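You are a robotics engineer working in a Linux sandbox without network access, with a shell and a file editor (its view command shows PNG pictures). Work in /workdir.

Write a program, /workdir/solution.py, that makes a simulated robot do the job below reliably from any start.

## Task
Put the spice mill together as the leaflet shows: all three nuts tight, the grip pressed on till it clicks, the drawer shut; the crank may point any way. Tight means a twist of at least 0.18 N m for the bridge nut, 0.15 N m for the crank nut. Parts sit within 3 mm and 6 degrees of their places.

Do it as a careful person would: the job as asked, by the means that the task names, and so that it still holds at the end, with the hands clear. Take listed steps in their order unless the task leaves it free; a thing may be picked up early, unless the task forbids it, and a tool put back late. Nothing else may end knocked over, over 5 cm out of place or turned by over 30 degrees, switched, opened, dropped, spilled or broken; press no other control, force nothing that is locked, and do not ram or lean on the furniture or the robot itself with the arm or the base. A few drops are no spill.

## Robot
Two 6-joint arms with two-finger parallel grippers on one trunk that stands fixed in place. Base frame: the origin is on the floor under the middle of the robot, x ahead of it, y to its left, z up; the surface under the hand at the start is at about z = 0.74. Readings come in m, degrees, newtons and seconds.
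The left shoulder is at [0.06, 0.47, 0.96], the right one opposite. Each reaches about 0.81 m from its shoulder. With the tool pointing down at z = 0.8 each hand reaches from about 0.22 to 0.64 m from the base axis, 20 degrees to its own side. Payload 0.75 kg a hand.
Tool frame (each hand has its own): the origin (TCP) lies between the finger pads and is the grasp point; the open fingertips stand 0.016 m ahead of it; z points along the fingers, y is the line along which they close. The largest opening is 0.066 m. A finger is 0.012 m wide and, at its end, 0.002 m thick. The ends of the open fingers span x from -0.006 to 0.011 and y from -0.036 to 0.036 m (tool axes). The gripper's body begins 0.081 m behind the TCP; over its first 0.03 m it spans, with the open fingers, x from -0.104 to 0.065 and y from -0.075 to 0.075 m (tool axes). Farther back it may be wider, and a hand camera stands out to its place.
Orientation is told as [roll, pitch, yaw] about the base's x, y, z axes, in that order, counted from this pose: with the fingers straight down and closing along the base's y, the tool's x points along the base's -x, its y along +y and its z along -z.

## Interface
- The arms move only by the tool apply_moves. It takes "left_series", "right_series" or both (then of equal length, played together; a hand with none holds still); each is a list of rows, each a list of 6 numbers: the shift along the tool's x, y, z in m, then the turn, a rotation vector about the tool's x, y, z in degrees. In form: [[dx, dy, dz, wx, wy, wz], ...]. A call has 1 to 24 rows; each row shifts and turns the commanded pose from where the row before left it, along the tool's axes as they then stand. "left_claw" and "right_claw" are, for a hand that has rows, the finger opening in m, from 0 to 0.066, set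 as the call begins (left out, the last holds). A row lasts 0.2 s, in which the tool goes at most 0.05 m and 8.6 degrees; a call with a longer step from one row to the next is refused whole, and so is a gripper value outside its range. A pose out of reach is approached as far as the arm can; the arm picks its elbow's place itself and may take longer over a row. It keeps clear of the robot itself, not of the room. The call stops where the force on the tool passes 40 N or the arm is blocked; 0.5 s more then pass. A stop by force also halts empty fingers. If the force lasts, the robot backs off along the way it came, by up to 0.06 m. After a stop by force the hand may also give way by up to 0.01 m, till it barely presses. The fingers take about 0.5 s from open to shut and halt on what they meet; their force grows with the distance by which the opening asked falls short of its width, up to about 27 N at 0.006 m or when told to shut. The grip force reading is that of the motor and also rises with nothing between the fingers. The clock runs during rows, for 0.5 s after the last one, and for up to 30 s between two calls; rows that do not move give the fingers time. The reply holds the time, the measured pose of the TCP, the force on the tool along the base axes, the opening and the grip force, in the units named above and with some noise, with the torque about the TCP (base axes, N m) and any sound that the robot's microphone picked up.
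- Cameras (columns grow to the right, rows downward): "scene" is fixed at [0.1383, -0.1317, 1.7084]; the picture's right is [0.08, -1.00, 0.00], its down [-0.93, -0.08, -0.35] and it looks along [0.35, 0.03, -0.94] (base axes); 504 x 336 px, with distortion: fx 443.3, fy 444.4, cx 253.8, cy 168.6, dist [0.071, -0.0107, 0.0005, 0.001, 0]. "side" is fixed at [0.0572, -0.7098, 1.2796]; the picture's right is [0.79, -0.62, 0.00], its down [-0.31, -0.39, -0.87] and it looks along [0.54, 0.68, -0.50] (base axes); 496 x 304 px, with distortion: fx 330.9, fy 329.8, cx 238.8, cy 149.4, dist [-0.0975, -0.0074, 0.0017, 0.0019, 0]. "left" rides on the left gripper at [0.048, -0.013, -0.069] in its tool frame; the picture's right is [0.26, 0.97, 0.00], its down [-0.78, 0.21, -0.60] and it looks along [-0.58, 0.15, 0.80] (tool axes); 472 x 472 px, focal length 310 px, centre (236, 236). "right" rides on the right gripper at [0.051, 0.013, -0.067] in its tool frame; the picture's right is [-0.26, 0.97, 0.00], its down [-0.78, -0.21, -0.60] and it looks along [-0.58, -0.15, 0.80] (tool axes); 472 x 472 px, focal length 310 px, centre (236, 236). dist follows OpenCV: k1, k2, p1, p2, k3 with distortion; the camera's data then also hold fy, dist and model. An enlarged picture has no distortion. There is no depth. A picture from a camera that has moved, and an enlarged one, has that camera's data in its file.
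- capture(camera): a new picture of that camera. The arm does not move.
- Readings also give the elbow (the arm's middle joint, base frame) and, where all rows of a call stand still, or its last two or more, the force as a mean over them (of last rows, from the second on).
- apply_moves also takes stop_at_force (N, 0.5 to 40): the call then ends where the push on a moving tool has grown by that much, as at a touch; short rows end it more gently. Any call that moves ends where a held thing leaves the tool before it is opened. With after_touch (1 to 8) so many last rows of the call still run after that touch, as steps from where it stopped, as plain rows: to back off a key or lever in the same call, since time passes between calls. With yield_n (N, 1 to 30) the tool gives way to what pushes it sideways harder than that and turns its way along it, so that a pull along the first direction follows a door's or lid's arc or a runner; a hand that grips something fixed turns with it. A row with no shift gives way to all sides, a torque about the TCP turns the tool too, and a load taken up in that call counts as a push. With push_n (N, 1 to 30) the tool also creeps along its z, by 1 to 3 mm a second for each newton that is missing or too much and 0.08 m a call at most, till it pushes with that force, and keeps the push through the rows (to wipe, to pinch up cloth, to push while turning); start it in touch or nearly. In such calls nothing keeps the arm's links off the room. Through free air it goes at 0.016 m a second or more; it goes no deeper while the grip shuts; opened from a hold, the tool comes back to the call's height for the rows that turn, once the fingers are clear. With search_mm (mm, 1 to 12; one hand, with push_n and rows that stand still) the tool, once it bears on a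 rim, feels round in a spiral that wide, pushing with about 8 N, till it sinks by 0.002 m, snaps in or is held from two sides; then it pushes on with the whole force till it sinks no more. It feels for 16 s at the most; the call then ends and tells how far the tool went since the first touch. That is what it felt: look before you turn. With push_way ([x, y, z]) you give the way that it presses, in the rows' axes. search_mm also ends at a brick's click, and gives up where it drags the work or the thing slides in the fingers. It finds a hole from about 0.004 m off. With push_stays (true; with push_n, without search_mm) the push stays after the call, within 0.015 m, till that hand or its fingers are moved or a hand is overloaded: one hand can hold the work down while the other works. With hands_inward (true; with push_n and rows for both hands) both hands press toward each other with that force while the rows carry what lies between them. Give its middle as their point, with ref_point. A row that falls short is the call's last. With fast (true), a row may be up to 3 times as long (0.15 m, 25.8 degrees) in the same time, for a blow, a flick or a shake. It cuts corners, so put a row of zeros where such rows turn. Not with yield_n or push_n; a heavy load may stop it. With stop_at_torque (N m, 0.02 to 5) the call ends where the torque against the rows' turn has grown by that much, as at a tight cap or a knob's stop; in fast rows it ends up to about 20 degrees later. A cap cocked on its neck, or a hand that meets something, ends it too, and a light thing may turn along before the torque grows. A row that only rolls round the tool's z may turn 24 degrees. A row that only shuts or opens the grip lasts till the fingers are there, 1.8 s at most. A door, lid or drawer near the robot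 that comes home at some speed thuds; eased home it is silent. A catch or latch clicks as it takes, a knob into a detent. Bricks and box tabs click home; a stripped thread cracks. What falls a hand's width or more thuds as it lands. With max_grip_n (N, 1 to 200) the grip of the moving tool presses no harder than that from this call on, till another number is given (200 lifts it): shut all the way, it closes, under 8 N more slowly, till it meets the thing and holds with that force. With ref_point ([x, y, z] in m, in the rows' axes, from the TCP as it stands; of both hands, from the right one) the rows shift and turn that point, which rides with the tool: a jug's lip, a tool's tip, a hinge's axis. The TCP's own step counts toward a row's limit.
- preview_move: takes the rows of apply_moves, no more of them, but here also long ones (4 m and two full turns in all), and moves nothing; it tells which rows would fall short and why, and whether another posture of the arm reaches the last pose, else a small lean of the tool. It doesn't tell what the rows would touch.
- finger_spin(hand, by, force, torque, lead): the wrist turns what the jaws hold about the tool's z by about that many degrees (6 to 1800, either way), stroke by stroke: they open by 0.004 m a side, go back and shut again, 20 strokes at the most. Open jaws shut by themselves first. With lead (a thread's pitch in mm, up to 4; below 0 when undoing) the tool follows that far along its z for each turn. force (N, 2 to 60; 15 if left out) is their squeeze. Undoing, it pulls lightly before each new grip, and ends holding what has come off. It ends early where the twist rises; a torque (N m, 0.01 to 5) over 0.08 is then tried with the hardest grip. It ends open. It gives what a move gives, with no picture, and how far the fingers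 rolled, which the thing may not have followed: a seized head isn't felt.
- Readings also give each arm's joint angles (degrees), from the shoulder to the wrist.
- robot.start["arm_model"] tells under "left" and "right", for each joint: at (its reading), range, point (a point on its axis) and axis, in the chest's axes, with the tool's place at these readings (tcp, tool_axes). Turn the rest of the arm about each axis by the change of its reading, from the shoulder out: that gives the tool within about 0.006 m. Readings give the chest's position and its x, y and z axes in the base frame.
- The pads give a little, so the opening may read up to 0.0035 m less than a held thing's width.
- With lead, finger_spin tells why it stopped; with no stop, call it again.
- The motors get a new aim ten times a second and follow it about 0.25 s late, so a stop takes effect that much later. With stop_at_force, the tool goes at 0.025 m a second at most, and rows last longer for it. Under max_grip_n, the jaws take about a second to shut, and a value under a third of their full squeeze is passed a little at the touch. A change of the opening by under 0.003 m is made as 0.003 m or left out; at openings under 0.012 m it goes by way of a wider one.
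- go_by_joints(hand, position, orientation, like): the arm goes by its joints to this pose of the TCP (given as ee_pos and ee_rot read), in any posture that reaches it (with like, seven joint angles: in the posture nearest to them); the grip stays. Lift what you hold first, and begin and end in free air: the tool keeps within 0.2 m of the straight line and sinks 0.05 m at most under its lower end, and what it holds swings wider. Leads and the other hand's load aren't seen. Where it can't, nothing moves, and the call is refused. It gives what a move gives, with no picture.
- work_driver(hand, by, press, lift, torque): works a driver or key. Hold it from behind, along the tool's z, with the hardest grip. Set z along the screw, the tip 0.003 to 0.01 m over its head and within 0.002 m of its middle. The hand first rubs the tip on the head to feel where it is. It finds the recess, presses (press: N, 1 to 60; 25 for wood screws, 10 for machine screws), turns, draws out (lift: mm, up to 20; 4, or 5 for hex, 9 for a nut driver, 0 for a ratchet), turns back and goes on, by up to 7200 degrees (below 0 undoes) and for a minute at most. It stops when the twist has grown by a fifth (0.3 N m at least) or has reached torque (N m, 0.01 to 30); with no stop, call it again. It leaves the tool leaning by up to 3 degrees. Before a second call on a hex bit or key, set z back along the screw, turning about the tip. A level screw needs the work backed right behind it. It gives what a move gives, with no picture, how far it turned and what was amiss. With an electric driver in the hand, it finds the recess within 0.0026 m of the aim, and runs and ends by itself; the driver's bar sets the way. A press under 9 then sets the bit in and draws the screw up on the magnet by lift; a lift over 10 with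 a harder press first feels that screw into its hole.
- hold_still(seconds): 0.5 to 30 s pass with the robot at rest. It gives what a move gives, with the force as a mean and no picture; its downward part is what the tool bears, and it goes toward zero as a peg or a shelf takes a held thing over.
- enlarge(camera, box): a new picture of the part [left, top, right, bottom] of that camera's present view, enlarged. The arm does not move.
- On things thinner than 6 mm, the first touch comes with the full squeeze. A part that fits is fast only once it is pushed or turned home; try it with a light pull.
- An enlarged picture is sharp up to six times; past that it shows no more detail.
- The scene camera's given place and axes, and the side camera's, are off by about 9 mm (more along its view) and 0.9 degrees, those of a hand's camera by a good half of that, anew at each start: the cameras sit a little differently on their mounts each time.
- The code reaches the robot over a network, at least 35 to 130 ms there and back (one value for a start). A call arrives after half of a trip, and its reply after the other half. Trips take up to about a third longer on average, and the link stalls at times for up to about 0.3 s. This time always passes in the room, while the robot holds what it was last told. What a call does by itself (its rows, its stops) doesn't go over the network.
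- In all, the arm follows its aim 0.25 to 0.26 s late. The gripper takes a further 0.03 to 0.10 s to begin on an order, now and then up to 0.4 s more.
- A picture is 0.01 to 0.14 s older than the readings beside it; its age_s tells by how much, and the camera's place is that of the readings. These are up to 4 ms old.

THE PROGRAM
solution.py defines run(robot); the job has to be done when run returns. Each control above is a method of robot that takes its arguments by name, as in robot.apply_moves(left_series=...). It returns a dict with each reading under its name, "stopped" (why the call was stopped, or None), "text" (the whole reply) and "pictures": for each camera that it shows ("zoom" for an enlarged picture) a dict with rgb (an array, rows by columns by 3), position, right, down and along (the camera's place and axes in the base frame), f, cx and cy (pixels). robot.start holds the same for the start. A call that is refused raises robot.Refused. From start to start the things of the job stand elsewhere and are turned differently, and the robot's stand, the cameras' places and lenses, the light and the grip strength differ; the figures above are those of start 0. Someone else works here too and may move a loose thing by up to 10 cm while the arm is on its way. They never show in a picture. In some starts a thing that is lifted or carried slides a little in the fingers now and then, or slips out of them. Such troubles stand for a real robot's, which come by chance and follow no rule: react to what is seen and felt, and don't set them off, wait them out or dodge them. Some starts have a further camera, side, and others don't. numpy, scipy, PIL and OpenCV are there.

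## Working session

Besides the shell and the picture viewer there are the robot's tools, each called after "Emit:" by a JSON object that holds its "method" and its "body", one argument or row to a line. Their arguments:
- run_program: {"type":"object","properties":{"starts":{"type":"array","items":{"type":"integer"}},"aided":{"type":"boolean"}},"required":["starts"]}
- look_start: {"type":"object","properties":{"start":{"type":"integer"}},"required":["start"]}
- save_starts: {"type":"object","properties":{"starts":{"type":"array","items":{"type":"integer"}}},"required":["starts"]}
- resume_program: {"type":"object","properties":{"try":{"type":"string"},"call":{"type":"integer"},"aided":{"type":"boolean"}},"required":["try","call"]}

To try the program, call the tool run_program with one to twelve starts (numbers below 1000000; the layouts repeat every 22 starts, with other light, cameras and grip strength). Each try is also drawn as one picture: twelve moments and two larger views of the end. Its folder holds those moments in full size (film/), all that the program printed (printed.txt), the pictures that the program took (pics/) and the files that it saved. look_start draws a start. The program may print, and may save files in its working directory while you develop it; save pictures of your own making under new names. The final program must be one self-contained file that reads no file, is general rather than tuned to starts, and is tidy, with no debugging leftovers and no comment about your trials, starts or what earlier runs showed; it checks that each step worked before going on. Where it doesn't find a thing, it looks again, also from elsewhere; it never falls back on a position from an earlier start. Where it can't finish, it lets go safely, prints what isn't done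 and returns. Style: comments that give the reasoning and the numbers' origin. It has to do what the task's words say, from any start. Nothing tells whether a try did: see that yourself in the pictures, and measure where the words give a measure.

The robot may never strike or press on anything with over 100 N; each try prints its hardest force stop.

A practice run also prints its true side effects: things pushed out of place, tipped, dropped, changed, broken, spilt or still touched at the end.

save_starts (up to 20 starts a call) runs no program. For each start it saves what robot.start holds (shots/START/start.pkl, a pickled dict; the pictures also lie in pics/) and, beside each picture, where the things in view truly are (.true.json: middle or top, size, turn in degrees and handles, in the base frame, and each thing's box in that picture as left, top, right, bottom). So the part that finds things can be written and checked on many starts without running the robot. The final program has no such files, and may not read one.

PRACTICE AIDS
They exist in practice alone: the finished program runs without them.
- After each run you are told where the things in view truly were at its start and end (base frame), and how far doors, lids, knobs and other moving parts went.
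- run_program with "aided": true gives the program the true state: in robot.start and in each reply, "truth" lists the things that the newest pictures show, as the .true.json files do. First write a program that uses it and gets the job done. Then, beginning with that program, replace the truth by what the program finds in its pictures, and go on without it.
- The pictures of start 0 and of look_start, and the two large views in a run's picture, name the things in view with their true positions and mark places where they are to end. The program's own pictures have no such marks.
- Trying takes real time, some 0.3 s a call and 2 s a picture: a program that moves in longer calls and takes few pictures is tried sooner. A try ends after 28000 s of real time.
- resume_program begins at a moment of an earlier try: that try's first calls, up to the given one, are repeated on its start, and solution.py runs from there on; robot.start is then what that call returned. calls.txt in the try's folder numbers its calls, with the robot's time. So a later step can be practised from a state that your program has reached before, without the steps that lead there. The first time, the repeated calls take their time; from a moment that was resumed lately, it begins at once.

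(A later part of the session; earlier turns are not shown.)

```bash
cd /workdir; cat src/80_steps.py
```

```text
# ---------------------------------------------------------------------------------------------------------------
# Work at the mill: fitting a part into its place and turning nuts
# ---------------------------------------------------------------------------------------------------------------

class Way:
    """How a part goes down onto its seat, by its heights above that.

    It comes in at rise, can catch at the entries, and is lowered to depth; it may stay slack higher than that.
    Where it catches, it is moved about by up to feel.
    """

    def __init__(self, rise, entries, depth, slack=3.0, feel=4.0):
        self.rise, self.entries, self.depth, self.slack, self.feel = rise, entries, depth, slack, feel


WAYS = {
    'spindle': Way(33, (11,), 1.5, feel=0),     # its pivot meets the recess's floor; moved about, it would only swing
    'ring': Way(112, (16,), 9),                 # the fingertips near the top plate; it slides down the rest
    'hopper': Way(96, (10,), 1.5, feel=0),      # it goes over the ring; held by its thin wall, it would swing too
    'bridge': Way(61, (55.5, 36, 22), 1.5, feel=6),     # the spindle's tip, its shoulder, the studs
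    'nut': Way(16, (8,), 2, 8, 2.5),            # a nut comes to rest on its thread, just under the entry
    'crank': Way(27, (19.5,), 1.5),
    'cap': Way(16, (7.5,), 1.5, 8, 2.5),
    'grip': Way(24, (15.5,), 0, 5, 0),          # feeling about would only drag the crank along
}
THREADED = 'nut', 'cap'
PITCH, THREAD = 1.0, 6.1        # of all three nuts, and how far they go from taking the thread to their seats
FIRST_TURN = 32


class Fitter(Porter):
    def see_against_mill(self, arm, thing, sigma, tilts=(), **options):
        """Where the mill is by this arm's reckoning here and now, and a fit of a part on it in the same picture."""
        view = arm.look()
        mill = self.see_mill(arm, view=view)
        mill = np.eye(4) if mill is None else mill
        if thing is self.mill:
            return mill, None
        others = [(t.shape, t.pose if arm.held and t is arm.held[0] else mill @ t.pose)
                  for t in self.things if t.shape and t is not thing]
        turns = {'cap': (-20, 0, 20), 'crank': (-8, -4, 0, 4, 8)}.get(thing.kind, (0,))
        guesses = [mill @ turn(2, a) @ thing.pose for a in turns]
        guesses += [mill @ shift(*thing.pose[:3, 3] + (0, 0, tilt / 2)) @ turn(2, a) @ turn(1, tilt) @ turn(2, -a)
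                    @ pose(thing.pose[:3, :3]) for tilt in tilts for a in range(0, 360, 30)]
        return mill, locate(view, thing.shape, mill @ thing.pose, sigma, others=others, guesses=guesses, **options)

    def see_fitted(self, arm, thing, sigma, **options):
        """A fit of a part on the mill, free of the arm's errors."""
        mill, found = self.see_against_mill(arm, thing, sigma, **options)
        found.pose = inv(mill) @ found.pose
        return found

    def align(self, arm, support):
        """Notes how far the mill, or a part on it, is seen off its place by this arm's reckoning here and now."""
        sigma = (0.4, 0.4, 0.4, 0.6, 0.6, 0.1) if support.kind == 'spindle' else (1.5, 1.5, 0.7, 0.3, 0.3, 2.5)
        self.seen, found = self.see_against_mill(arm, support, sigma, reach=4 if support.kind == 'spindle' else 10)
        if found and found.score > 0.3:
            self.seen = found.pose @ inv(support.pose)

    def insert(self, hold, support):
        """Lowers the held part onto its seat.  Where it is held up, it is lifted and aimed anew."""
        arm, thing = hold.arm, hold.arm.held[0]
        way, self.seen = WAYS[thing.kind], np.eye(4)

        def tool(height):
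            return self.seen @ shift(z=height) @ hold.pose @ inv(arm.held[1])

        def followed(goal):
            """Whether the part went down with the hand, rather than turning or sliding in the fingers."""
            self.see_held(arm)
            off = gap(self.seen @ shift(z=goal) @ hold.pose, arm.pose @ arm.held[1])
            print('  FOLLOWED', off)
            return off[2] < way.slack + 2 and norm(off[:2]) < 6 and norm(off[3:5]) < 7

        def pass_entry(entry, goal):
            self.lower(arm, tool(entry + 9), step=10)
            for attempt in range(5 if way.feel else 10):
                self.align(arm, support)
                self.see_held(arm)
                if arm.margin(tool(goal)) < -7:         # it has turned too far in the fingers
                    break
                # The pictures' error comes back at each look, so later attempts aim a little beside.
                self.seen = shift(*apply(turn(2, 137 * attempt), (0.75 * max(attempt - 1, 0) ** 0.5, 0, 0))) @ self.seen
                self.lower(arm, tool(entry + 4), step=3, feel=0)
                if (arm.pose - tool(entry))[2, 3] > -1:
                    arm.settle(tool(entry + 2.5), 0.5, 3, np.inf, 6)
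                # Held by one end, the bridge turns in the fingers before the push can be felt.
                axis, patience = (self.seen, 8) if thing.kind == 'bridge' else (None, 30)
                left = self.lower(arm, tool(goal), entry - goal - 2, 3, way.feel, axis, patience)
                print('  LEFT', thing.kind, entry, round(left, 1), gap(tool(goal), arm.pose))
                if left < way.slack and (self.take_thread(arm) if thing.kind in THREADED else followed(goal)):
                    return True
                self.lift(arm, (tool(entry + 10) - arm.pose)[2, 3])
                if arm.margin(tool(goal)) > -7:
                    arm.line(arm.leant(shift(z=max((arm.pose - tool(0))[2, 3], entry + 6)) @ tool(0)), 5)

        self.travel(arm, self.raised(arm, tool(way.rise), 22))
        try:
            arm.line(tool(way.rise + 10), 6)
            if all(pass_entry(e, way.depth if e == way.entries[-1] else e - 5) for e in way.entries):
                return
            self.lift(arm, (tool(way.rise + 10) - arm.pose)[2, 3])
        except Trouble as trouble:
            # What slips out here may well have dropped into its place.
            arm.jaws(hold.grasp.opening)
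            self.withdraw(arm)
            seat = shift(z=THREAD * (thing.kind in THREADED)) @ hold.pose
            raise Trouble(str(trouble), None if self.see_seated(arm, thing, seat) > 0.5 else thing) from None
        raise Trouble(f'the {thing.kind} did not go into its place')

    def take_thread(self, arm):
        """Gives the held nut its first turn, and tells whether it has taken the thread.  A pull would lift the spindle."""
        start, (nut, held) = arm.pose, arm.held
        axis = shift(*(start @ held)[:3, 3])
        arm.follow([axis @ turn(2, -a) @ inv(axis) @ start for a in np.linspace(0, FIRST_TURN, 9)[1:]])
        drift = (arm.pose @ held - axis)[:3, 3]
        print('    first turn', drift, arm.force)
        return self.caught(arm) if nut.kind == 'nut' else norm(drift[:2]) < 2.5 and drift[2] > -3.5

    def caught(self, arm):
        """Whether the held part is fast, so that a light pull doesn't lift it."""
        start, pulled = arm.pose, 0
        while arm.force[2] > -6 and pulled < 60:
            arm.line(shift(z=10) @ arm.pose, 5)
            pulled += 10
            print('    pull', gap(start, arm.pose), arm.force)
            if (arm.pose - start)[2, 3] > 4.5:
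                return False
        arm.line(shift(z=-pulled) @ arm.pose, 8)
        return True

    def see_seated(self, arm, thing, seat):
        """Looks whether a part is on its seat; one that is clearly seen off it stays loose.  Gives the fit's score."""
        thing.pose = seat
        spin = {'crank': 5, 'bridge': 3, 'cap': 20}.get(thing.kind, 0.1)
        found = self.see_fitted(arm, thing, (1, 1, 3, 2, 2, spin))
        if found.score < 0.5:
            found = self.see_fitted(arm, thing, (6, 6, 6, 12, 12, spin), tilts=(7, 14, 21), reach=10, keep=6)
        if found.score < 0.5:
            found = self.see_fitted(arm, thing, (20, 20, 10, 12, 12, 3 * spin), reach=45)
        off = gap(seat, found.pose)
        print('  SEATED', thing.kind, round(found.score, 2), found.count, off)
        thing.loose = found.score > 0.5 and (norm(off[:3]) > 3.5 or norm(off[3:5]) > 7)
        if thing.loose:
            thing.pose = found.pose
        return found.score

    def release(self, hold, seat):
        """Lets go of a part on the mill, and checks that it sits."""
        arm, thing = hold.arm, hold.arm.held[0]
        self.let_go(arm, min(hold.grasp.opening, hold.grasp.width + 10))
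        self.see_seated(arm, thing, seat)
        if thing.loose:
            raise Trouble(f'the {thing.kind} sits askew')

    def stroke(self, hold, torque, fast, press):
        """Shuts the fingers on a nut and turns it down.  Gives the angle, and whether the twist rose to torque."""
        arm, axis = hold.arm, self.seen @ hold.pose
        start = arm.pose
        angles = np.linspace(0, hold.stroke, int(hold.stroke / (15 if fast else 7.5)) + 2)[1:]
        # Three rows stand still while the fingers shut.
        arm.follow([start] * 3 + [axis @ turn(2, -a) @ shift(z=-press) @ inv(axis) @ start for a in angles], 0,
                   fast=fast, stop_at_torque=torque)
        print('    stroke', gap(start, arm.pose)[5].round(), arm.force, arm.torque, round(arm.width, 1))
        if arm.width < hold.grasp.width - 8:
            return 0.0, False
        return -gap(start, arm.pose)[5], 'torque' in (arm.reply['stopped'] or '')

    def swing_back(self, hold, height):
        """Opens the fingers and takes them back to where a stroke begins, on a nut at a height above its seat."""
        arm, axis = hold.arm, self.seen @ hold.pose
        arm.ease()

        def tool(angle, lift):
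            return axis @ turn(2, angle) @ shift(z=height + lift) @ hold.grasp.pose @ SHALLOW

        angle = wrap(heading((inv(axis) @ arm.pose)[:2, 1])) - 90
        # The shoulder's friction can let the hand sag by 15 mm on the way, so it goes back that much higher.
        path = [tool(a, 14) for a in np.linspace(angle, 0, int(-angle / 15) + 2)]
        arm.follow([arm.pose] * 3 + path + [tool(0, lift) for lift in (8, 3, 0)], hold.grasp.opening, fast=True)
        arm.settle(tool(0, 0), 2.5, 3, 3)

    def screw(self, hold, nut, torque=None, press=0):
        """Turns a nut down stroke by stroke, till the twist reaches torque; without one, to just above its seat."""
        arm, seat = hold.arm, pose(None, hold.pose[:3, 3])
        height, stops, low = (nut.pose - seat)[2, 3], 0, 0
        for n in range(int(2.5 * THREAD / PITCH * 360 / hold.stroke) + 10):
            # Weak fingers slip before the twist is reached; then it comes down, but not under the task's figure.
            asked = max((torque or 0) - max(low - 1200, 0) / 4000, 0.16)
            angle, stopped = self.stroke(hold, asked, low == 0, press)
            height -= PITCH * angle / 360
            self.swing_back(hold, max(height, 0))
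            nut.pose = shift(z=max(height, 0)) @ seat
            if n % 4 == 0 or stopped or angle == 0:
                found = self.see_fitted(arm, nut, (0.7, 0.7, 2, 0.5, 0.5, 20 if nut.kind == 'cap' else 0.1))
                print('  HEIGHT', nut.kind, n, round(height, 2), round(found.score, 2), gap(seat, found.pose)[:3], stopped, round(angle), low)
                # Counting turns is the finer measure; the picture tells when the nut hasn't followed the fingers.
                if found.score > 0.5 and abs((found.pose - seat)[2, 3] - 1 - height) > 3:
                    height = (found.pose - seat)[2, 3] - 1
                elif found.score <= 0.5 and angle == 0:
                    raise Trouble(f'the {nut.kind} fell off its thread', nut)
            low += angle * (height < 1)
            stops = (stops + 1) * stopped
            if height < 3 and (stops >= 2 if torque else stopped or height < 0.8):
                nut.pose = seat
                return self.withdraw(arm)
            if stops > 3:
                break
        raise Trouble(f'the {nut.kind} did not go down')

    def start_nut(self, hold, support):
        """Sets the held nut on its thread, where it stays from then on."""
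        nut = hold.arm.held[0]
        self.insert(hold, support)
        nut.pose, nut.loose, hold.arm.held = shift(z=THREAD - PITCH * FIRST_TURN / 360) @ hold.pose, False, None
        self.swing_back(hold, THREAD)
        return nut

    def reach_nut(self, nut, seat, arms):
        """Brings open fingers to a nut that is on its thread; gives the hold for turning it."""
        room = self.room(nut)
        hold = min((hold_for_turning(seat, arm, grasp, room) for arm in arms for grasp in grasps_for(nut.kind)),
                   key=lambda h: h.cost + h.grasp.cost)
        if hold.cost == np.inf:
            raise Trouble(f'no hand can turn the {nut.kind}')
        P = shift(z=(nut.pose - seat)[2, 3]) @ hold.pose @ hold.grasp.pose @ SHALLOW
        self.travel(hold.arm, shift(z=24) @ P, hold.grasp.opening)
        self.align(hold.arm, self.mill)
        self.lower(hold.arm, self.seen @ P, step=6)
        hold.arm.settle(self.seen @ P, 2, 2, 2)
        return hold

    def teamwork(self, M):
        """With the crank at a pose: a hold that steadies it and leaves the other hand most room to turn the cap.

        The open fingers stand astride the crank's end, which keeps it from turning but leaves it free to rise.
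        """
        fixed = [t for t in self.things if t.kind not in ('crank', 'cap')]
        best = Hold(np.inf, None, None, M)
        for holder in self.arms:
            for tilt in (76, 68, 60, 52, 45):
                grasp = pinch((62, 0, 3), 180, tilt, 14, spare=12)
                P = M @ grasp.pose
                hold = easiest(holder, grasp, Room(fixed), grasp.opening, [(M, [P, shift(z=35) @ P])])
                if hold.cost + 0.4 < best.cost:
                    room = Room([*fixed, Thing('crank', M), Thing('hand', P)])
                    hold.cost += min(hold_for_turning(CAP_SEAT, self.other(holder), g, room).cost + g.cost
                                     for g in grasps_for('cap'))
                    best = min(best, hold, key=lambda h: h.cost)
        return best

    def find_crank(self, crank):
        """Finds which way the crank points, for a touch is enough to turn it."""
        # Seen from the scene camera, the crank stands out over the mat beyond the mill.
        corners = level(oblong(-90, 90, -90, 90), CRANK_SEAT[2, 3])
        corners -= (corners - self.scene[:3, 3]) * corners[:, 2:] / (corners[:, 2:] - self.scene[2, 3])
        view, others = self.overview(corners[:, :2]), self.scenery(crank)
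        guess = max((CRANK_SEAT @ turn(2, a) for a in range(0, 360, 4)),
                    key=lambda M: view.slide(crank.shape, M, 5, others)[0])
        found = locate(view, crank.shape, guess, (2, 2, 2, 1, 3, 4), others=others)
        print('  CRANK', round(found.score, 2), to_vector(found.pose))
        if found.score > 0.35:
            crank.pose = CRANK_SEAT @ turn(2, heading(found.pose[:2, 0]))

    def steady(self, crank, hold):
        """Puts a hand astride the crank and brings it to the hold's heading.  The hand stays, in the other's way."""
        arm = hold.arm
        self.travel(arm, shift(z=45) @ crank.pose @ hold.grasp.pose, 40)
        arm.line(shift(z=32) @ crank.pose @ hold.grasp.pose, 6)
        crank.pose = crank.pose @ SAGGING
        found = self.see_fitted(arm, crank, (2, 2, 2, 1, 3, 5))
        print('  CRANK', round(found.score, 2), to_vector(found.pose))
        crank.pose = CRANK_SEAT @ turn(2, heading((found if found.score > 0.4 else crank).pose[:2, 0]))
        self.lower(arm, crank.pose @ hold.grasp.pose, step=8)
        arm.jaws(hold.grasp.opening)
        arm.settle(hold.pose @ hold.grasp.pose, 2, 3, 3)
        crank.pose = hold.pose
        self.things.append(Thing('hand', arm.pose))

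    def push(self, arm, P, step=5.0):
        """Moves the hand toward the mill's back, to a pose or till something holds it.  Gives the way left."""
        lag = 0.0
        while True:
            start = arm.pose
            way = gap(start, P)
            left = way[0]
            print('    push', gap(P, arm.pose), round(lag, 1), arm.force)
            if left < 1 or lag > 14:
                arm.line(shift(-lag) @ start, 6)
                return left
            way *= 1 if lag < 7 else 0
            way[0] = min(step, left + 0.5)
            # Raising the hand would first wind up the shoulder's friction, and then lift it too far.
            way[2] = 0 if arm.bearing else min(way[2], 0)
            arm.line(arm.leant(moved(start, way)), step / 2.5)
            lag = max(lag + way[0] - (arm.pose - start)[0, 3], 0)
```

```bash
cd /workdir; cat src/30_arm.py
```

```text
# ---------------------------------------------------------------------------------------------------------------
# The arms.  The links' lengths and the joints' ranges are those of robot.start["arm_model"].
# ---------------------------------------------------------------------------------------------------------------

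SHOULDERS = {'left': np.array([60, 470, 960.0]), 'right': np.array([60, -470, 960.0])}
UPPER_ARM, ELBOW_KINK, FOREARM, HAND = np.hypot(60, 300), np.degrees(np.arctan2(60, 300)), 300, 200
# The ranges less a margin for sag and corrections; elbow and wrist also keep away from straight.
LOWEST, HIGHEST = np.array([-120, -95, 28, -150, 14, -168]), np.array([120, 67, 165, 150, 122, 168])
OPEN = 66
GENTLY = 15         # newtons: well over what the joints' friction reads as


def forward(q, side):
    """The pose that the robot reads at joint angles q, in its base frame."""
    return (shift(*SHOULDERS[side]) @ turn(2, q[0]) @ turn(1, q[1]) @ shift(60, 0, 300) @ turn(1, q[2])
            @ shift(z=FOREARM) @ turn(2, q[3]) @ turn(1, q[4]) @ turn(2, q[5]) @ shift(z=HAND))


def inverse(M, side):
    """The joint angles for such a pose, elbow up; the elbow is straight where the pose is out of reach."""
    wrist = M[:3, 3] - HAND * M[:3, 2] - SHOULDERS[side]
    bend = np.arccos(np.clip((wrist @ wrist - UPPER_ARM ** 2 - FOREARM ** 2) / (2 * UPPER_ARM * FOREARM), -1, 1))
    q1, q3 = heading(wrist), np.degrees(bend) + ELBOW_KINK
    q2 = (heading((wrist[2], norm(wrist[:2]))) - ELBOW_KINK
          - heading((UPPER_ARM + FOREARM * np.cos(bend), FOREARM * np.sin(bend))))
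    W = (turn(2, q1) @ turn(1, q2 + q3)).T @ pose(M[:3, :3])
    return np.array([q1, q2, q3, heading(W[:2, 2]), slant(W), heading((-W[2, 0], W[2, 1]))])


class Arm:
    """One arm with its gripper and camera.

    The true tool pose is base @ forward(read angles + offsets) @ tool; calibration finds all three.  Moves are
    always counted from the pose that is read, so whatever the last move fell short by is made up in the next.
    """

    def __init__(self, robot, side):
        self.robot, self.side = robot, side
        self.base, self.offsets, self.tool = np.eye(4), np.zeros(6), np.eye(4)
        self.held, self.hold, self.heard = None, None, ''       # held is a part and its pose in the tool's frame
        self.take(robot.start)
        self.mount = inv(self.reading) @ camera_pose(robot.start['pictures'][side])
        self.eye = self.mount
        self.lens = robot.start['pictures'][side]

    def take(self, reply):
        R = Rotation.from_euler('xyz', reply[self.side + '_ee_rot'], degrees=True).as_matrix() @ np.diag([-1, 1, -1])
        self.reading = pose(R, np.array(reply[self.side + '_ee_pos']) * 1e3)
        self.width = reply[self.side + '_gripper_width'] * 1e3
        self.force = np.array(reply[self.side + '_ft_force'], float)
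        self.torque = np.array(reply[self.side + '_wrist_torque'], float)
        self.reply = reply
        self.heard += reply.get('heard') or ''

    def pose_at(self, q):
        return self.base @ forward(q + self.offsets, self.side) @ self.tool

    def joints_for(self, P):
        return inverse(inv(self.base) @ P @ inv(self.tool), self.side) - self.offsets

    @property
    def joints(self):
        return inverse(self.reading, self.side)

    @property
    def pose(self):
        return self.pose_at(self.joints)

    @property
    def shoulder(self):
        return apply(self.base, SHOULDERS[self.side])

    def margin(self, P):
        """How many degrees the joints have to spare at a pose."""
        q = self.joints_for(P)
        return min((q - LOWEST).min(), (HIGHEST - q).min())

    def strain(self, P):
        """Grows as the elbow straightens: a step outward then also moves the hand up or down, by up to seven times."""
        return max(1 / np.sin(np.radians(max(self.joints_for(P)[2] - ELBOW_KINK, 5)) / 2) / 3 - 0.7, 0)

    def play(self, readings, claw=None, **options):
        """Moves through poses as the robot would read them.  Tells whether the move ran to its end."""
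        for first in range(0, len(readings), 24):
            last, rows = self.reading, []
            for M in readings[first:first + 24]:
                row = to_vector(inv(last) @ M)
                # What the arm lags by comes on top of the first row, which must stay within a row's limits.
                row /= max(1, max(norm(row[:3]) / 48, norm(row[3:]) / 8.4) / (3 if options.get('fast') else 1))
                rows.append([float(v) for v in (*row[:3] / 1e3, *row[3:])])
                last = last @ from_vector(row)
            order = {self.side + '_series': rows, **options}
            if claw is not None:
                order[self.side + '_claw'] = float(np.clip(claw, 0, OPEN)) / 1e3
            self.take(self.robot.apply_moves(**order))
            if self.held and (self.width < 0.4 * self.hold.grasp.width or 'left the tool' in str(self.reply['stopped'])):
                (thing, held), self.held = self.held, None
                thing.pose = self.pose @ held
                raise Trouble(f'the {thing.kind} slipped out of the fingers', thing)
            if self.reply['stopped']:
                return False
        return True

    def follow(self, poses, claw=None, **options):
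        return self.play([forward(self.joints_for(P), self.side) for P in poses], claw, **options)

    def line(self, P, step=12.0, claw=None, **options):
        """Goes straight to a pose in rows of about step."""
        start = self.pose
        way = gap(start, P)
        n = int(max(norm(way[:3]) / step, norm(way[3:]) / min(step, 6))) + 1
        return self.follow([moved(start, way * (i + 1) / n) for i in range(n)], claw, **options)

    def swing(self, q, claw=None):
        """Goes to joint angles, turning all joints evenly; it starts and ends softly."""
        start = self.joints
        probe = [forward(start + (q - start) * t, self.side) for t in np.linspace(0, 1, 9)]
        ways = np.array([gap(a, b) for a, b in zip(probe, probe[1:])])
        n = int(8 * max(norm(ways[:, :3], axis=1).max() / 40, norm(ways[:, 3:], axis=1).max() / 7)) + 3
        speed = np.r_[0.3, np.ones(n - 2), 0.3]
        return self.play([forward(start + (q - start) * t, self.side) for t in np.cumsum(speed) / speed.sum()], claw)

    @property
    def overstretched(self):
        """Whether the elbow has gone through straight; it can't fold from there."""
        return self.reply[self.side + '_joint angles'][3] < ELBOW_KINK + 1

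    def jump(self, q):
        """Goes to joint angles by the robot's own way, which also brings an overstretched elbow back."""
        M, mirror = forward(q, self.side), -1 if self.side == 'left' else 1
        angles = Rotation.from_matrix(M[:3, :3] @ np.diag([-1, 1, -1])).as_euler('xyz', degrees=True)
        like = np.insert(q * (mirror, 1, 1, mirror, 1, mirror), 2, 0)
        self.take(self.robot.go_by_joints(hand=self.side, position=list(M[:3, 3] / 1e3), orientation=list(angles),
                                          like=list(like)))

    def jaws(self, width, **options):
        self.play([self.reading] * 2, width, **options)

    @property
    def focus(self):
        """What has to be put in place, in the tool's frame: the held part, or else the tool."""
        return self.held[1] if self.held else np.eye(4)

    @property
    def grasp(self):
        """How the held part really sits in the fingers."""
        return Grasp(inv(self.held[1]), self.hold.grasp.width, self.hold.grasp.opening, 0)

    def leant(self, P):
        """A pose nearby, leant about the focus by up to 1.5 degrees so that a nearly straight elbow need hardly move."""
        now, then = (apply(M, (0, 0, -HAND)) - self.shoulder for M in (self.pose, P))
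        axis = np.cross(then + self.shoulder - (P @ self.focus)[:3, 3], then / norm(then))
        angle = np.degrees((norm(now) - norm(then)) / norm(axis)) * self.strain(P) / (self.strain(P) + 0.3)
        return moved(P @ self.focus, np.r_[0, 0, 0, axis / norm(axis) * np.clip(angle, -1.5, 1.5)]) @ inv(self.focus)

    def settle(self, P, within=0.6, above=1.5, below=1.5, tries=8):
        """Creeps to a pose through the joints' friction.  It nears the height from above, where the lag is least."""
        for _ in range(tries):
            way = gap(self.pose @ self.focus, P @ self.focus)
            if -above < way[2] < below:
                if norm(way[:2]) < within and norm(way[3:]) < 0.7 + min(self.strain(P), 1):
                    break
                way[2] = 0
            way[2] *= 0.7 if way[2] < 0 else 1.3
            aim = self.leant(moved(self.pose @ self.focus, way) @ inv(self.focus))
            if not self.line(aim, 2, stop_at_force=GENTLY) or norm(self.force) > GENTLY:
                break

    def nod(self, depth):
        """Aims lower with the shoulder alone.  Till that overcomes its friction, the hand then stays where it is."""
        reach = norm((self.pose[:3, 3] - self.shoulder)[:2])
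        self.play([forward(self.joints + (0, np.degrees(depth / reach) * k, 0, 0, 0, 0), self.side) for k in (0.5, 1)])

    @property
    def bearing(self):
        """Whether the hand presses down on something: in free air the joints' friction reads as 3 N at most."""
        return self.force[2] > 5

    def ease(self):
        """Takes the downward push off, so that the hand doesn't drop when it lets go.  It gives 1 mm for up to 1.3 N."""
        for _ in range(5):
            if self.force[2] < 3:
                break
            self.line(shift(z=self.force[2] - 1) @ self.pose, 6)

    def fingers(self, tool, shapes=FINGER_MASKS):
        return [(shape, tool @ shift(y=side * self.width / 2)) for shape, side in zip(shapes, (1, -1))]

    def look(self, at=None, size=None):
        """A view from the hand's camera; with a point, enlarged to about size (mm) around it."""
        if at is None:
            picture = self.robot.capture(camera=self.side)['pictures'][self.side]
        else:
            whole = View(self.lens, self.pose @ self.eye)
            half = np.clip(0.5 * size * whole.f / norm(at - whole.camera[:3, 3]), 45, whole.size.min() / 2)
            u = np.clip(whole.pixels(at), half, whole.size - half)
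            box = [int(v) for v in (*(u - half), *(u + half))]
            picture = self.robot.enlarge(camera=self.side, box=box)['pictures']['zoom']
        self.reading = camera_pose(picture) @ inv(self.mount)
        if self.held:
            self.held[0].pose = self.pose @ self.held[1]
        view = View(picture, self.pose @ self.eye, self.fingers(self.pose))
        view.joints = self.joints
        return view

    def find_eye(self):
        """Finds how the camera really sits on the hand, from the fingers' outlines at three openings."""
        sights = []
        for width in (26, 45, OPEN):
            self.jaws(width)
            view = self.look()
            view.camera, view.blockers = self.mount, []
            sights += [(view, shape, offset) for shape, offset in self.fingers(np.eye(4), FINGERS)]
        # The mount can be off by 15 mm, mostly along the view, and by about half a degree; a fit draws in from 4 mm.
        starts = sorted(product(range(-15, 16, 5), range(-15, 16, 5), range(-18, 19, 6)),
                        key=lambda offset: norm(np.multiply(offset, (1, 1, 0.6))))
        best = Fit(np.eye(4), 0, 0, None)
        for offset in starts[:120]:
            found = fit(sights, shift(*self.mount[:3, :3] @ offset), np.eye(4), (5, 5, 7, 0.4, 0.4, 0.4), self.mount,
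                        reaches=(30, 20, 14, 10, 6, 4, 3, 2, 2))
            best = max(best, found, key=lambda f: f.score)
            if best.score > 0.78:
                break
        self.eye = inv(best.pose) @ self.mount
        print('eye', best.score, self.eye[:3, 3])
        return best.score
```

```bash
cd /workdir; cat src/70_handle.py
```

```text
# ---------------------------------------------------------------------------------------------------------------
# Choosing grasps, picking a part up and setting it down
# ---------------------------------------------------------------------------------------------------------------

APPROACH = 55       # the hand comes in along its fingers from this far, where its camera sees all of a part


class Hold:
    """An arm and a grasp that can take or leave a part at a pose, and how awkward that is."""

    def __init__(self, cost, arm, grasp, M, stroke=0):
        self.cost, self.arm, self.grasp, self.pose, self.stroke = cost, arm, grasp, M, stroke
        self.failures = 0


def effort(*holds):
    """How awkward some holds with one grasp are together."""
    return holds[0].grasp.cost + sum(hold.cost for hold in holds)


def feasible(holds):
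    return sorted((hold for hold in holds if hold.cost < np.inf), key=effort)


def spins(kind):
    """The turns about a part's own axis that leave it as it is."""
    return range(0, 360, {'drawer': 360, 'crank': 360, 'bridge': 180, 'cap': 60}.get(kind, 10))


def easiest(arm, grasp, room, opening, options):
    """The least awkward of some options (the part's pose, the tool's path), by joint margins and clearance."""
    rated = []
    for M, path in options:
        q = arm.joints_for(path[0])
        if (q > LOWEST).all() and (q < HIGHEST).all():
            margin = min(arm.margin(P) for P in path)
            if margin > -2:
                slope = abs(path[0][2, 1])
                cost = max(0, 1 - margin / 12, arm.strain(path[0])) + (abs(q[3]) + abs(q[5])) / 300 + 2 * slope
                rated.append((cost, M, path))
    best = Hold(np.inf, arm, grasp, None)
    for cost, M, path in sorted(rated, key=lambda r: r[0]):
        crowding = 0
        for P in path:
            if cost + crowding < best.cost:
                clear = room.clearance(P, opening)
                crowding = max(crowding, 2 * max(0, 1 - clear / 12) ** 2 if clear > 2.5 else np.inf)
        if cost + crowding < best.cost:
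            best = Hold(cost + crowding, arm, grasp, M)
    return best


def hold_on_table(arm, grasp, kind, M, room, roll=0.3):
    """The jaws close about level: roll is the sine of their greatest slope."""
    options = []
    for spin in spins(kind):
        P = M @ turn(2, spin) @ grasp.pose
        if abs(P[2, 1]) < roll and P[2, 2] < -0.3:
            path = [P, P @ shift(z=-18), P @ shift(z=-APPROACH), shift(z=25) @ P @ shift(z=-30)]
            options.append((M @ turn(2, spin), path))
    return easiest(arm, grasp, room, grasp.opening, options)


def off_the_table(kind, grasp):
    """Whether a grasp keeps the hand off the table, with the part in its first rest."""
    poses = [resting(kind, *RESTS[kind][0]) @ turn(2, spin) @ grasp.pose for spin in spins(kind)]
    return any(abs(P[2, 1]) < 0.3 and Room([]).clearance(P, grasp.opening) > 2.5 for P in poses)


def hold_on_mill(goals, way_out, arm, grasp, room):
    """The part comes to one of its goals against way_out, a shift; the hand leaves along its fingers."""
    options = [(goal, [goal @ grasp.pose, goal @ grasp.pose @ shift(z=-25),
                       *(shift(*np.multiply(way_out, k)) @ goal @ grasp.pose for k in (0.25, 0.5, 1))]) for goal in goals]
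    return easiest(arm, grasp, room, min(grasp.width + 8, OPEN), options)


# A nut on its thread is held this much nearer the fingertips than it is carried, which keeps them 6 mm off its seat.
SHALLOW = shift(z=-4.5)


def hold_for_turning(seat, arm, grasp, room):
    """The longest stroke about a nut's axis, up to 144 degrees; the pose is the nut's where the stroke begins."""
    def free(angle):
        path = [seat @ turn(2, angle) @ shift(z=height) @ grasp.pose @ SHALLOW for height in (0, 10, 22)]
        return all(arm.margin(P) > 0 for P in path) and all(room.clearance(P, grasp.opening) > 3.5 for P in path)

    angles = heading(seat[:3, 3] - arm.shoulder) + np.arange(-120, 121, 6)
    angles = np.array([a for a in angles if free(a)])
    run = max(np.split(angles, np.flatnonzero(np.diff(angles) > 7) + 1), key=len)
    stroke = min(6 * (len(run) - 1), 144)
    if stroke < 36:
        return Hold(np.inf, arm, grasp, None)
    begin, end = (seat @ turn(2, run.mean() + k * stroke / 2) for k in (1, -1))
    return Hold(200 / stroke - 1 + max(arm.strain(M @ grasp.pose) for M in (begin, end)), arm, grasp, begin, stroke)


class Handler(Cell):
    def takes(self, kind, M, room, grasps):
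        return (hold_on_table(arm, grasp, kind, M, room) for grasp in grasps for arm in self.arms)

    def plan(self, thing, leave):
        """The legs (a hold to take, a hold to leave) that bring a part to the mill: one, or two by way of the table.

        leave(arm, grasp, room) gives the hold at the mill.  The legs come with their cost.
        """
        room, kind = self.room(thing), thing.kind
        takes = list(self.takes(kind, thing.pose, room, grasps_for(kind)))
        leaves = [leave(take.arm, take.grasp, room) for take in takes]
        direct = min(zip(takes, leaves), key=lambda leg: effort(*leg))
        best, takes, leaves = [direct], feasible(takes)[:4], feasible(leaves)
        if not leaves:
            raise Trouble(f'no hand can bring the {kind} to its place')
        leaves = [hold for hold in leaves if off_the_table(kind, hold.grasp)][:5]
        # A second leg takes a minute and is one more chance to slip, so it has to be clearly easier.
        limit = effort(*direct) - (9 if kind == 'spindle' else 2)
        takes = takes or feasible(self.takes(kind, thing.pose, room, rough_grasps(kind)))[:6]
        if takes and leaves and limit > effort(takes[0]) + effort(leaves[0]):
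            for M in self.free_places(thing, RESTS[kind][0], takes[0].arm, leaves[0].arm):
                first = min(((h, hold_on_table(h.arm, h.grasp, kind, M, room)) for h in takes),
                            key=lambda leg: effort(*leg))
                if effort(*first) + effort(leaves[0]) < limit:
                    second = min(((hold_on_table(h.arm, h.grasp, kind, M, room), h) for h in leaves),
                                 key=lambda leg: effort(*leg))
                    if effort(*first) + effort(*second) < limit:
                        best, limit = [first, second], effort(*first) + effort(*second) - 0.3
        return sum(effort(*leg) + 2 for leg in best), best

    def lane(self):
        """What the drawer and the hand that brings it pass through."""
        return [Thing('lane', np.eye(4))] if any(t.kind == 'drawer' and t.loose for t in self.things) else []

    def ahead(self, point):
        """How far a point is from the table's near edge."""
        return apply(inv(self.stand.pose), point)[0] - TABLE_EDGE

    def free_places(self, thing, tilts, *arms, spots=8):
        """Poses of a tilted part on free patches of the mat; first those that are roomy and that the arms reach well."""
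        room, rest = self.room(thing, self.stand), resting(thing.kind, *tilts)
        room += Room(self.lane() if thing.kind != 'drawer' else [])
        rated = []
        for p in (np.array([x, y, 5.0]) for x in range(-290, 60, 25) for y in range(-325, 326, 25)):
            spare = room.distance(p[None], 99) - min(thing.shape.radius, 45)
            ahead = self.ahead(p) - thing.shape.radius
            if spare > 12 and ahead > 45:
                reach = max(abs(norm((p - arm.shoulder)[:2]) - 450) for arm in arms)
                rated.append((reach + 3 * max(45 - spare, 0) + max(110 - ahead, 0), *p[:2]))
        poses = [shift(x, y) @ turn(2, a) @ rest for _, x, y in sorted(rated)[:spots]
                 for a in range(0, period(thing.kind, rest), 20)]
        return [M for M in poses if room.distance(apply(M, thing.shape.points)) > 12]

    def see_lying(self, arm, thing, spread):
        """Looks at a part on the table.  Gives its pose by this arm's reckoning, here and now."""
        view = arm.look(thing.middle, 2.2 * thing.shape.radius + 4 * spread)
        sigma = (spread, spread, 1.5, 0.5, 0.5, spread if period(thing.kind, thing.pose) > 1 else 0.1)
        found = locate(view, thing.shape, thing.pose, sigma, others=self.scenery(thing))
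        if found.count < 20:        # out of this camera's sight
            return thing.pose
        if found.score < 0.33:
            raise Trouble(f'the {thing.kind} is not where it was', thing)
        thing.slide_to(found.pose)
        return found.pose

    def see_held(self, arm):
        """Measures how the part sits in the fingers; gives the fit's score."""
        thing, held = arm.held
        view = arm.look(apply(arm.pose @ held, thing.shape.middle), 2.3 * thing.shape.radius)
        pads, others = arm.pose @ shift(z=PAD), self.scenery(thing)
        # Between the pads it can slide, and turn about the line along which they close, far more than otherwise.
        found = locate(view, thing.shape, arm.pose @ held, (2, 0.7, 2, 2, 5, 2), pads, others)
        guesses = [pads @ turn(1, a) @ inv(pads) @ arm.pose @ held for a in range(-36, 37, 4)]
        wider = locate(view, thing.shape, arm.pose @ held, (5, 1, 5, 2, 25, 2), pads, others, guesses, keep=3)
        found = wider if wider.score > found.score + 0.06 else found
        if found.score > 0.25:
            arm.held = thing, inv(arm.pose) @ found.pose
        return found.score

    def pick(self, thing, hold):
        arm, grasp = hold.arm, hold.grasp
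        thing.pose = hold.pose
        way_in = [thing.pose @ grasp.pose @ shift(z=-back) for back in (APPROACH, 35, 15)]
        self.travel(arm, shift(z=12) @ way_in[0], self.room(thing).widest(way_in, grasp.opening))
        arm.line(way_in[0])
        arm.line(self.see_lying(arm, thing, 6) @ grasp.pose @ shift(z=-28), 8, stop_at_force=GENTLY)
        M = self.see_lying(arm, thing, 1.5)
        P = M @ grasp.pose
        arm.settle(P @ shift(z=-22), 1.2, 3, 5)
        arm.line(P @ shift(z=-9), 3, grasp.opening, stop_at_force=GENTLY)
        arm.settle(P, 0.8, 1, 2)
        print('before', gap(P, arm.pose))
        if norm(gap(P, arm.pose)[:3]) > 5:
            raise Trouble(f'the hand did not get to the {thing.kind}', thing)
        arm.jaws(0, max_grip_n=200)
        print('width', arm.width, gap(P, arm.pose))
        if not max(grasp.width - 4.5, 0.5 * grasp.width) < arm.width < grasp.width + 3:
            raise Trouble(f'the fingers missed the {thing.kind}', thing)
        arm.held, arm.hold, self.begun = (thing, inv(arm.pose) @ M), hold, True
        if Room([self.stand]).distance(apply(shift(z=35) @ M, thing.shape.points)) < 10:
            arm.line(arm.pose @ shift(z=-45), 5)        # out from under the stand's plate
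        self.lift(arm, 30 if norm(M[:2, 3]) > 60 else WAYS[thing.kind].rise)       # off the table, or off the spindle
        self.see_held(arm)

    def lift(self, arm, height):
        """Goes straight up.  The shoulder's friction first swallows some 15 mm, so it goes in stages and steers."""
        start = arm.pose
        for _ in range(int(height / 10) + 4):
            left = height - (arm.pose - start)[2, 3]
            if left < 4:
                break
            arm.line(shift(z=height - left + 14) @ start, 4)

    def lower(self, arm, P, free=0.0, step=4.0, feel=4.0, axis=None, patience=30):
        """Lowers the hand to a pose, or till it bears on something.  Gives the height left.

        It steers down to the height free above the pose.  Where a rim holds it up, it feels round in
        spirals up to feel wide, also turning a little about an upright axis.  It counts as held up when it
        bears on something, or lags behind its aim by patience.
        """
        lag, width = 0.0, 2.5
        while True:
            start = arm.pose
            way = gap(start, P)
            left, stuck = -way[2], arm.bearing or lag > patience
            if left < 1.2 or (stuck and (left < 3 or width > feel)):
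                return left
            if stuck:
                a = np.arange(1, 25) * np.pi / 4
                r = width * np.minimum(a / 12, np.minimum(1, (a[-1] - a) / 2))
                about = start if axis is None else axis
                about, twist = shift(*about[:3, 3]), r * np.sin(a / 3) * (0 if axis is None else 0.5)
                arm.follow([arm.leant(shift(x + way[0], y + way[1]) @ about @ turn(2, t) @ inv(about) @ start)
                            for x, y, t in zip(r * np.cos(a), r * np.sin(a), twist)], stop_at_force=18)
                sunk = (start - arm.pose)[2, 3]
                lag, width = 0 if arm.reply['stopped'] else lag - sunk, 2.5 if sunk > 3 else width + 1.5
                print('    wiggle', gap(P, arm.pose), round(lag, 1), arm.force)
                continue
            # Steering a hand that doesn't sink would only wind the arm up.
            if lag > 0:
                arm.nod(depth := 3)
            else:
                way *= left > free
                way[2] = -(depth := min(step, left + 0.5))
                arm.line(arm.leant(moved(start, way)), step / 2.5)
            sunk = (start - arm.pose)[2, 3]
            lag = 0 if sunk > 0.35 * depth else lag + depth - sunk
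            print('    sink', gap(P, arm.pose), round(lag, 1), arm.force)

    def let_go(self, arm, opening):
        thing, held = arm.held
        arm.ease()
        thing.pose, arm.held = arm.pose @ held, None
        arm.jaws(opening)
        self.withdraw(arm)

    def withdraw(self, arm):
        arm.line(shift(z=12) @ arm.pose @ shift(z=-45), 6)

    def set_down(self, hold):
        """Leaves the held part on the table.  One that can't be left in its first rest falls into some rest."""
        arm = hold.arm
        thing = arm.held[0]
        self.travel(arm, shift(z=40) @ hold.pose @ inv(arm.held[1]))
        arm.line(shift(z=18) @ hold.pose @ inv(arm.held[1]), 6)
        seen = self.see_held(arm) > 0.5
        self.lower(arm, hold.pose @ inv(arm.held[1]), feel=0)
        self.let_go(arm, hold.grasp.opening)
        thing.pose = shift(*(thing.pose - hold.pose)[:2, 3]) @ hold.pose
        thing.sure = seen and abs(slant(hold.pose) - RESTS[thing.kind][0][0]) < 1
```

```bash
cd /workdir; cat src/90_job.py; cat dev/x60.py; cat dev/xf.py
```

```text
# ---------------------------------------------------------------------------------------------------------------
# The leaflet's steps.  Each can be begun again after a mishap.
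# ---------------------------------------------------------------------------------------------------------------

DRAWER_SEAT, BRIDGE_SEAT = shift(-6, 0, PORCH), shift(z=108) @ turn(2, 90)
NUT_SEATS = shift(0, STUD_Y, 122), shift(0, -STUD_Y, 122)
CRANK_SEAT, CAP_SEAT = shift(z=144), shift(z=156)
SAGGING = shift(z=0.4) @ turn(1, 5.5)       # the crank, till the cap clamps it
# The twists to stop at, well over the task's 0.18 and 0.15 N m; the fingers slip at about 0.35.
NUT_TWIST, CAP_TWIST = 0.26, 0.22


class Job(Fitter):
    def fitted(self, kind, seat=None):
        """The part of a kind that is on the mill, or on the thread over a seat; None if there is none."""
        for thing in self.things:
            if thing.kind == kind and not thing.loose and (seat is None or norm((thing.pose - seat)[:2, 3]) < 5):
                return thing

    def find_bearings(self):
        for arm in self.arms:
            arm.swing(PARKED[arm.side], OPEN)
        self.find_mill()
        self.survey(by_hand=False)
        for arm in self.arms:
            self.calibrate(arm)
            self.park(arm)
        for thing in [t for t in self.things if not t.sure]:
            self.attempt(f'make out the {thing.kind}', partial(self.inspect, thing))
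        if self.missing():
            self.survey()

    def start_drawer(self):
        """Slides the drawer a third of the way in, as far as the fingers on its sides allow."""
        # Its back dips a little, so that it feels the porch and stays well under the lintel.
        begun = shift(-52, 0, PORCH + 1.5) @ turn(1, 3)
        leave, lane = partial(hold_on_mill, [begun], (-42, 0, 0)), Room(self.lane())
        apart = {t: lane.distance(apply(t.pose, t.shape.points), 99) for t in self.movable() if t.kind != 'drawer'}
        for thing in sorted(apart, key=apart.get):
            room = Room([t for t in self.things if t.kind != 'drawer'])
            cramped = all(effort(leave(arm, grasp, room)) > 3 for arm in self.arms for grasp in grasps_for('drawer'))
            if apart[thing] < (40 if cramped else 0) and not self.put_aside(thing):
                self.free(thing)
        hold = self.fetch('drawer', leave)
        arm, self.seen = hold.arm, np.eye(4)

        def tool(x, z=0):
            return self.seen @ shift(x, 0, z) @ begun @ inv(arm.held[1])

        self.travel(arm, tool(-52, 40))
        self.lower(arm, tool(-48, 12), step=10)
        # The opening is 2 mm wider than the drawer and 10 mm higher.  Later attempts aim a little beside.
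        for aside, height in ((0, 1), (0, 0), (1, 1), (-1, 0), (2, 0), (-2, 1)):
            self.align(arm, self.mill)
            self.see_held(arm)
            self.seen = shift(y=aside) @ self.seen
            arm.settle(tool(-46, 7), 1, 3, 3)
            self.lower(arm, tool(-44, height), step=3, feel=0)
            if self.push(arm, tool(0, height + 0.5), 3.5) < 8:
                self.lower(arm, tool(0, -2), step=2, feel=0)
                drawer, left = arm.held[0], (tool(0) - arm.pose)[0, 3]
                self.let_go(arm, OPEN)
                drawer.pose, drawer.loose = shift(-52 - left, 0, PORCH), False
                return
            arm.line(tool(-48, 3), 5)
            self.lift(arm, 9)
        raise Trouble('the drawer did not go into its opening')

    def shut_drawer(self):
        """Pushes on its front with the fingers wide astride the knob: they slide 7 mm aside, and must not hook it."""
        drawer = self.fitted('drawer')
        room = self.room(drawer)
        grasps = [Grasp(lean((-36, 0, 14), azimuth, tilt) @ shift(z=-16), 34, 42, abs(tilt - 52) / 30 + abs(azimuth) / 30)
                  for tilt in (38, 45, 52, 60) for azimuth in (0, -15, 15)]
        hold = min((hold_on_mill([shift(-8) @ DRAWER_SEAT], (-52, 0, 0), arm, grasp, room)
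                    for arm in self.arms for grasp in grasps),
                   key=lambda h: h.cost + h.grasp.cost)
        if hold.cost == np.inf:
            raise Trouble('no hand can push the drawer')
        arm = hold.arm
        self.travel(arm, shift(-14, 0, 35) @ drawer.pose @ hold.grasp.pose, hold.grasp.opening)
        self.align(arm, self.mill)
        self.lower(arm, self.seen @ shift(-12) @ drawer.pose @ hold.grasp.pose, step=8)
        # The aim lies 8 mm beyond shut, and the corners of the tilted fingertips stand 3 mm ahead of their middle.
        left = self.push(arm, self.seen @ shift(8) @ DRAWER_SEAT @ hold.grasp.pose, 6) - 11
        arm.line(shift(-40, 0, 30) @ arm.pose, 8)
        drawer.pose = shift(-max(left, 0)) @ DRAWER_SEAT
        found = self.see_fitted(arm, drawer, (3, 1, 0.5, 0.5, 0.5, 1))
        print('  SHUT', left, round(found.score, 2), gap(DRAWER_SEAT, found.pose))
        if found.score > 0.45:
            left = (DRAWER_SEAT - found.pose)[0, 3]
        drawer.pose = shift(-max(left, 0)) @ DRAWER_SEAT
        if left > 2.5:
            raise Trouble(f'the drawer stands {left:.0f} mm open')

    def fetch_for(self, kind, seat, dislike=lambda arm, grasp: 0):
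        """Fetches a part that goes straight down onto its seat."""
        way = WAYS[kind]

        def leave(arm, grasp, room):
            hold = hold_on_mill([shift(z=way.depth) @ seat @ turn(2, a) for a in spins(kind)],
                                (0, 0, way.rise - way.depth), arm, grasp, room)
            hold.cost += dislike(arm, grasp)
            return hold

        hold = self.fetch(kind, leave)
        hold.pose = shift(z=-way.depth) @ hold.pose
        return hold

    def place(self, kind, seat):
        if not self.fitted(kind):
            hold = self.fetch_for(kind, seat)
            self.insert(hold, self.mill)
            self.release(hold, hold.pose)

    def fit_spindle(self):
        """Before it goes in for good, the spindle serves to draw out what no hand can get at, in either hand."""
        def dislike(arm, grasp):
            # Held high up, it keeps the hand above the mill's studs.
            return np.inf if arm in used else rake * ((88 - grasp.pose[2, 3]) / 6 + abs(147 - slant(grasp.pose)) / 10)

        if self.fitted('spindle'):
            return
        if self.missing():
            self.survey()
        if not any(arm.held for arm in self.arms):
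            self.bring_near(self.arms)
        used, rake = [], bool(self.stranded())
        while not used or (len(used) < 2 and self.stranded(np.inf)):
            if used:
                self.fitted('spindle').loose = True
            hold = self.fetch_for('spindle', shift(z=RECESS), dislike)
            used.append(hold.arm)
            self.bring_near([hold.arm])
            self.insert(hold, self.mill)
            self.release(hold, hold.pose)

    def fit_nut(self, seat, torque):
        nut = self.fitted('nut', seat)
        if nut:
            hold = self.reach_nut(nut, seat, self.arms)
        else:
            hold = self.fetch('nut', partial(hold_for_turning, seat))
            nut = self.start_nut(hold, self.mill)
        self.screw(hold, nut, torque)

    def fit_crank(self):
        """The crank is laid so that it points where a hand can steady it."""
        if self.fitted('crank'):
            return
        teams = [self.teamwork(CRANK_SEAT @ turn(2, a)) for a in range(105, 256, 15)]
        print('  TEAMS', [(round(heading(t.pose[:2, 0])), round(t.cost, 1)) for t in teams])
        least = min(team.cost for team in teams)

        def leave(arm, grasp, room):
            holds = [hold_on_mill([team.pose], (0, 0, WAYS['crank'].rise), arm, grasp, room) for team in teams]
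            for hold, team in zip(holds, teams):
                hold.cost, hold.team = hold.cost + team.cost - least, team
            return min(holds, key=lambda h: h.cost)

        if least == np.inf:
            raise Trouble('no hand can steady the crank')
        hold = self.fetch('crank', leave)
        crank, self.team = hold.arm.held[0], hold.team
        self.insert(hold, self.fitted('spindle'))
        self.release(hold, hold.pose @ SAGGING)
        crank.pose = hold.pose

    def fit_cap(self):
        """The spindle would turn along with the cap, so the other hand steadies the crank meanwhile."""
        crank, cap = self.fitted('crank'), self.fitted('cap')
        self.find_crank(crank)
        if abs(gap(crank.pose, self.team.pose)[5]) > 15:
            team = self.teamwork(crank.pose)
            self.team = team if team.cost < np.inf else self.team
        holder, turner = self.team.arm, self.other(self.team.arm)

        def leave(arm, grasp, room):
            if arm is holder:
                return Hold(np.inf, arm, grasp, None)
            return hold_for_turning(CAP_SEAT, arm, grasp, room + Room([Thing('hand', self.team.pose @ self.team.grasp.pose)]))

        hold = None if cap else self.fetch('cap', leave)
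        try:
            self.steady(crank, self.team)
            if cap:
                hold = self.reach_nut(cap, CAP_SEAT, [turner])
            else:
                cap = self.start_nut(hold, self.fitted('spindle'))
            # Till the crank is clamped, only the spindle's friction holds it; a push of 8 mm, some 6 N, is enough.
            self.screw(hold, cap, CAP_TWIST, press=8)
        finally:
            self.attempt('take a hand away', partial(self.clear, turner))
            self.things = [t for t in self.things if t.kind != 'hand']
            holder.jaws(40)
            self.lift(holder, 32)

    def fit_grip(self):
        crank = self.fitted('crank')
        self.find_crank(crank)
        seat = crank.pose @ shift(PIN, 0, 9.7)
        if self.fitted('grip'):         # it fell onto the pin, so it hasn't clicked
            self.fitted('grip').loose = True
        # A hand that points upward can hardly see the crank.
        hold = self.fetch_for('grip', seat, lambda arm, grasp: max(100 - slant(grasp.pose), 0) / 15)
        arm = hold.arm
        self.insert(hold, crank)
        # It clicks at about 16 N; the arm gives some 2 mm for each newton.
        arm.heard, clicked = '', False
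        for _ in range(14):
            way = gap(arm.pose, self.seen @ hold.pose @ inv(arm.held[1])) / 2
            if way[2] > 2 and not arm.bearing:      # it has gone by the pin
                break
            way[2] = -6
            arm.line(arm.leant(moved(arm.pose, way)), 2)
            print('    press', way, arm.force, arm.heard)
            clicked = 'snap' in arm.heard or 'click' in arm.heard
            if clicked or arm.force[2] > 32:
                break
        arm.ease()
        if not clicked and not self.caught(arm):
            self.lift(arm, 25)
            raise Trouble('the grip did not click')
        grip = arm.held[0]
        self.let_go(arm, hold.grasp.opening)
        self.see_seated(arm, grip, seat)
        grip.loose = False

    def steps(self):
        return [
            ('find the mill and its parts', self.find_bearings),
            ('put the drawer in', self.start_drawer),
            ('shut the drawer', self.shut_drawer),
            ('stand the spindle in the body', self.fit_spindle),
            ('put the ring burr on', partial(self.place, 'ring', shift(z=RECESS))),
            ('put the hopper on', partial(self.place, 'hopper', shift(z=TOP))),
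            ('put the bridge on', partial(self.place, 'bridge', BRIDGE_SEAT)),
            # One nut tightened alone would tip the bridge over the hopper's rim.
            ('run the first bridge nut down', partial(self.fit_nut, NUT_SEATS[0], None)),
            ('tighten the second bridge nut', partial(self.fit_nut, NUT_SEATS[1], NUT_TWIST)),
            ('tighten the first bridge nut', partial(self.fit_nut, NUT_SEATS[0], NUT_TWIST)),
            ('put the crank on', self.fit_crank),
            ('tighten the crank nut', self.fit_cap),
            ('press the grip on', self.fit_grip),
        ]

    def clear(self, arm):
        """Takes a hand away from wherever it is, with what it holds, and parks it."""
        if abs(arm.joints - PARKED[arm.side]).max() > 6:
            if arm.held:
                self.lift(arm, 30)
            elif self.room().clearance(arm.pose, arm.width) < 15:
                self.withdraw(arm)
            self.park(arm)

    def attempt(self, name, action):
        """Tells whether an action worked."""
        try:
            action()
            return True
        except (Trouble, self.robot.Refused, ArithmeticError, LookupError, ValueError) as trouble:
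            print(f'Trying to {name}: {trouble}.')
            if not isinstance(trouble, Trouble): __import__('traceback').print_exc(file=__import__('sys').stdout)
            if getattr(trouble, 'lost', None):
                self.forget(trouble.lost)
            return False

    def recover(self):
        """Parks the hands that hold nothing."""
        for arm in self.arms:
            if arm.held is None:
                if arm.width < 55:
                    arm.jaws(arm.width + 10)
                self.attempt('take a hand away', partial(self.clear, arm))

    def work(self, steps):
        """Does the steps in order, each with up to twelve attempts.  Gives those that are left."""
        for i, (name, step) in enumerate(steps):
            for self.setbacks in range(12):
                if self.attempt(name, step):
                    break
                self.recover()
            else:
                return steps[i:]
        return []

    def finish(self):
        """Leaves both hands empty and clear of the work."""
        for arm in self.arms:
            if arm.held:
                self.attempt('put a part down', partial(self.put_down, arm))
        self.recover()


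def run(robot):
    job = Job(robot)
    left = job.work(job.steps())
    job.finish()
    print('Not done: ' + '; '.join(name for name, _ in left) + '.' if left else 'The mill is put together.')
def run(robot):
    job=restore(robot,'/workdir/runs/043_start32/ck_5.pkl')
    job.area=(job.area[0]-30,*job.area[1:])
    for k in range(4):
        drive(job,6,6)
        b=job.fitted('bridge')
        if not b: break
        truth(job,'bridge')
        if k<3: b.loose=True
def drive(job,first=0,last=99):
    steps=job.steps()
    for i,st in enumerate(steps):
        if i<first or i>last: continue
        print(f'==== STEP {i} {st[0]} call {job.robot.n} t {job.robot.t}')
        left=job.work([st])
        if i==0 and not left:
            LAY=pickle.load(open('/workdir/dev/layouts.pkl','rb'))
            m=min((l['mill'] for l in LAY.values()),key=lambda m:norm(np.array(m[:2])+job.base[:2,3])); job.truebase=shift(-m[0],-m[1],-740)
        if left: print('GAVE UP',st[0]); break
        save(job,str(i))
    job.finish()
    print('END t',job.robot.t,'calls',job.robot.n,'wall',round(time.time()-T0))
```

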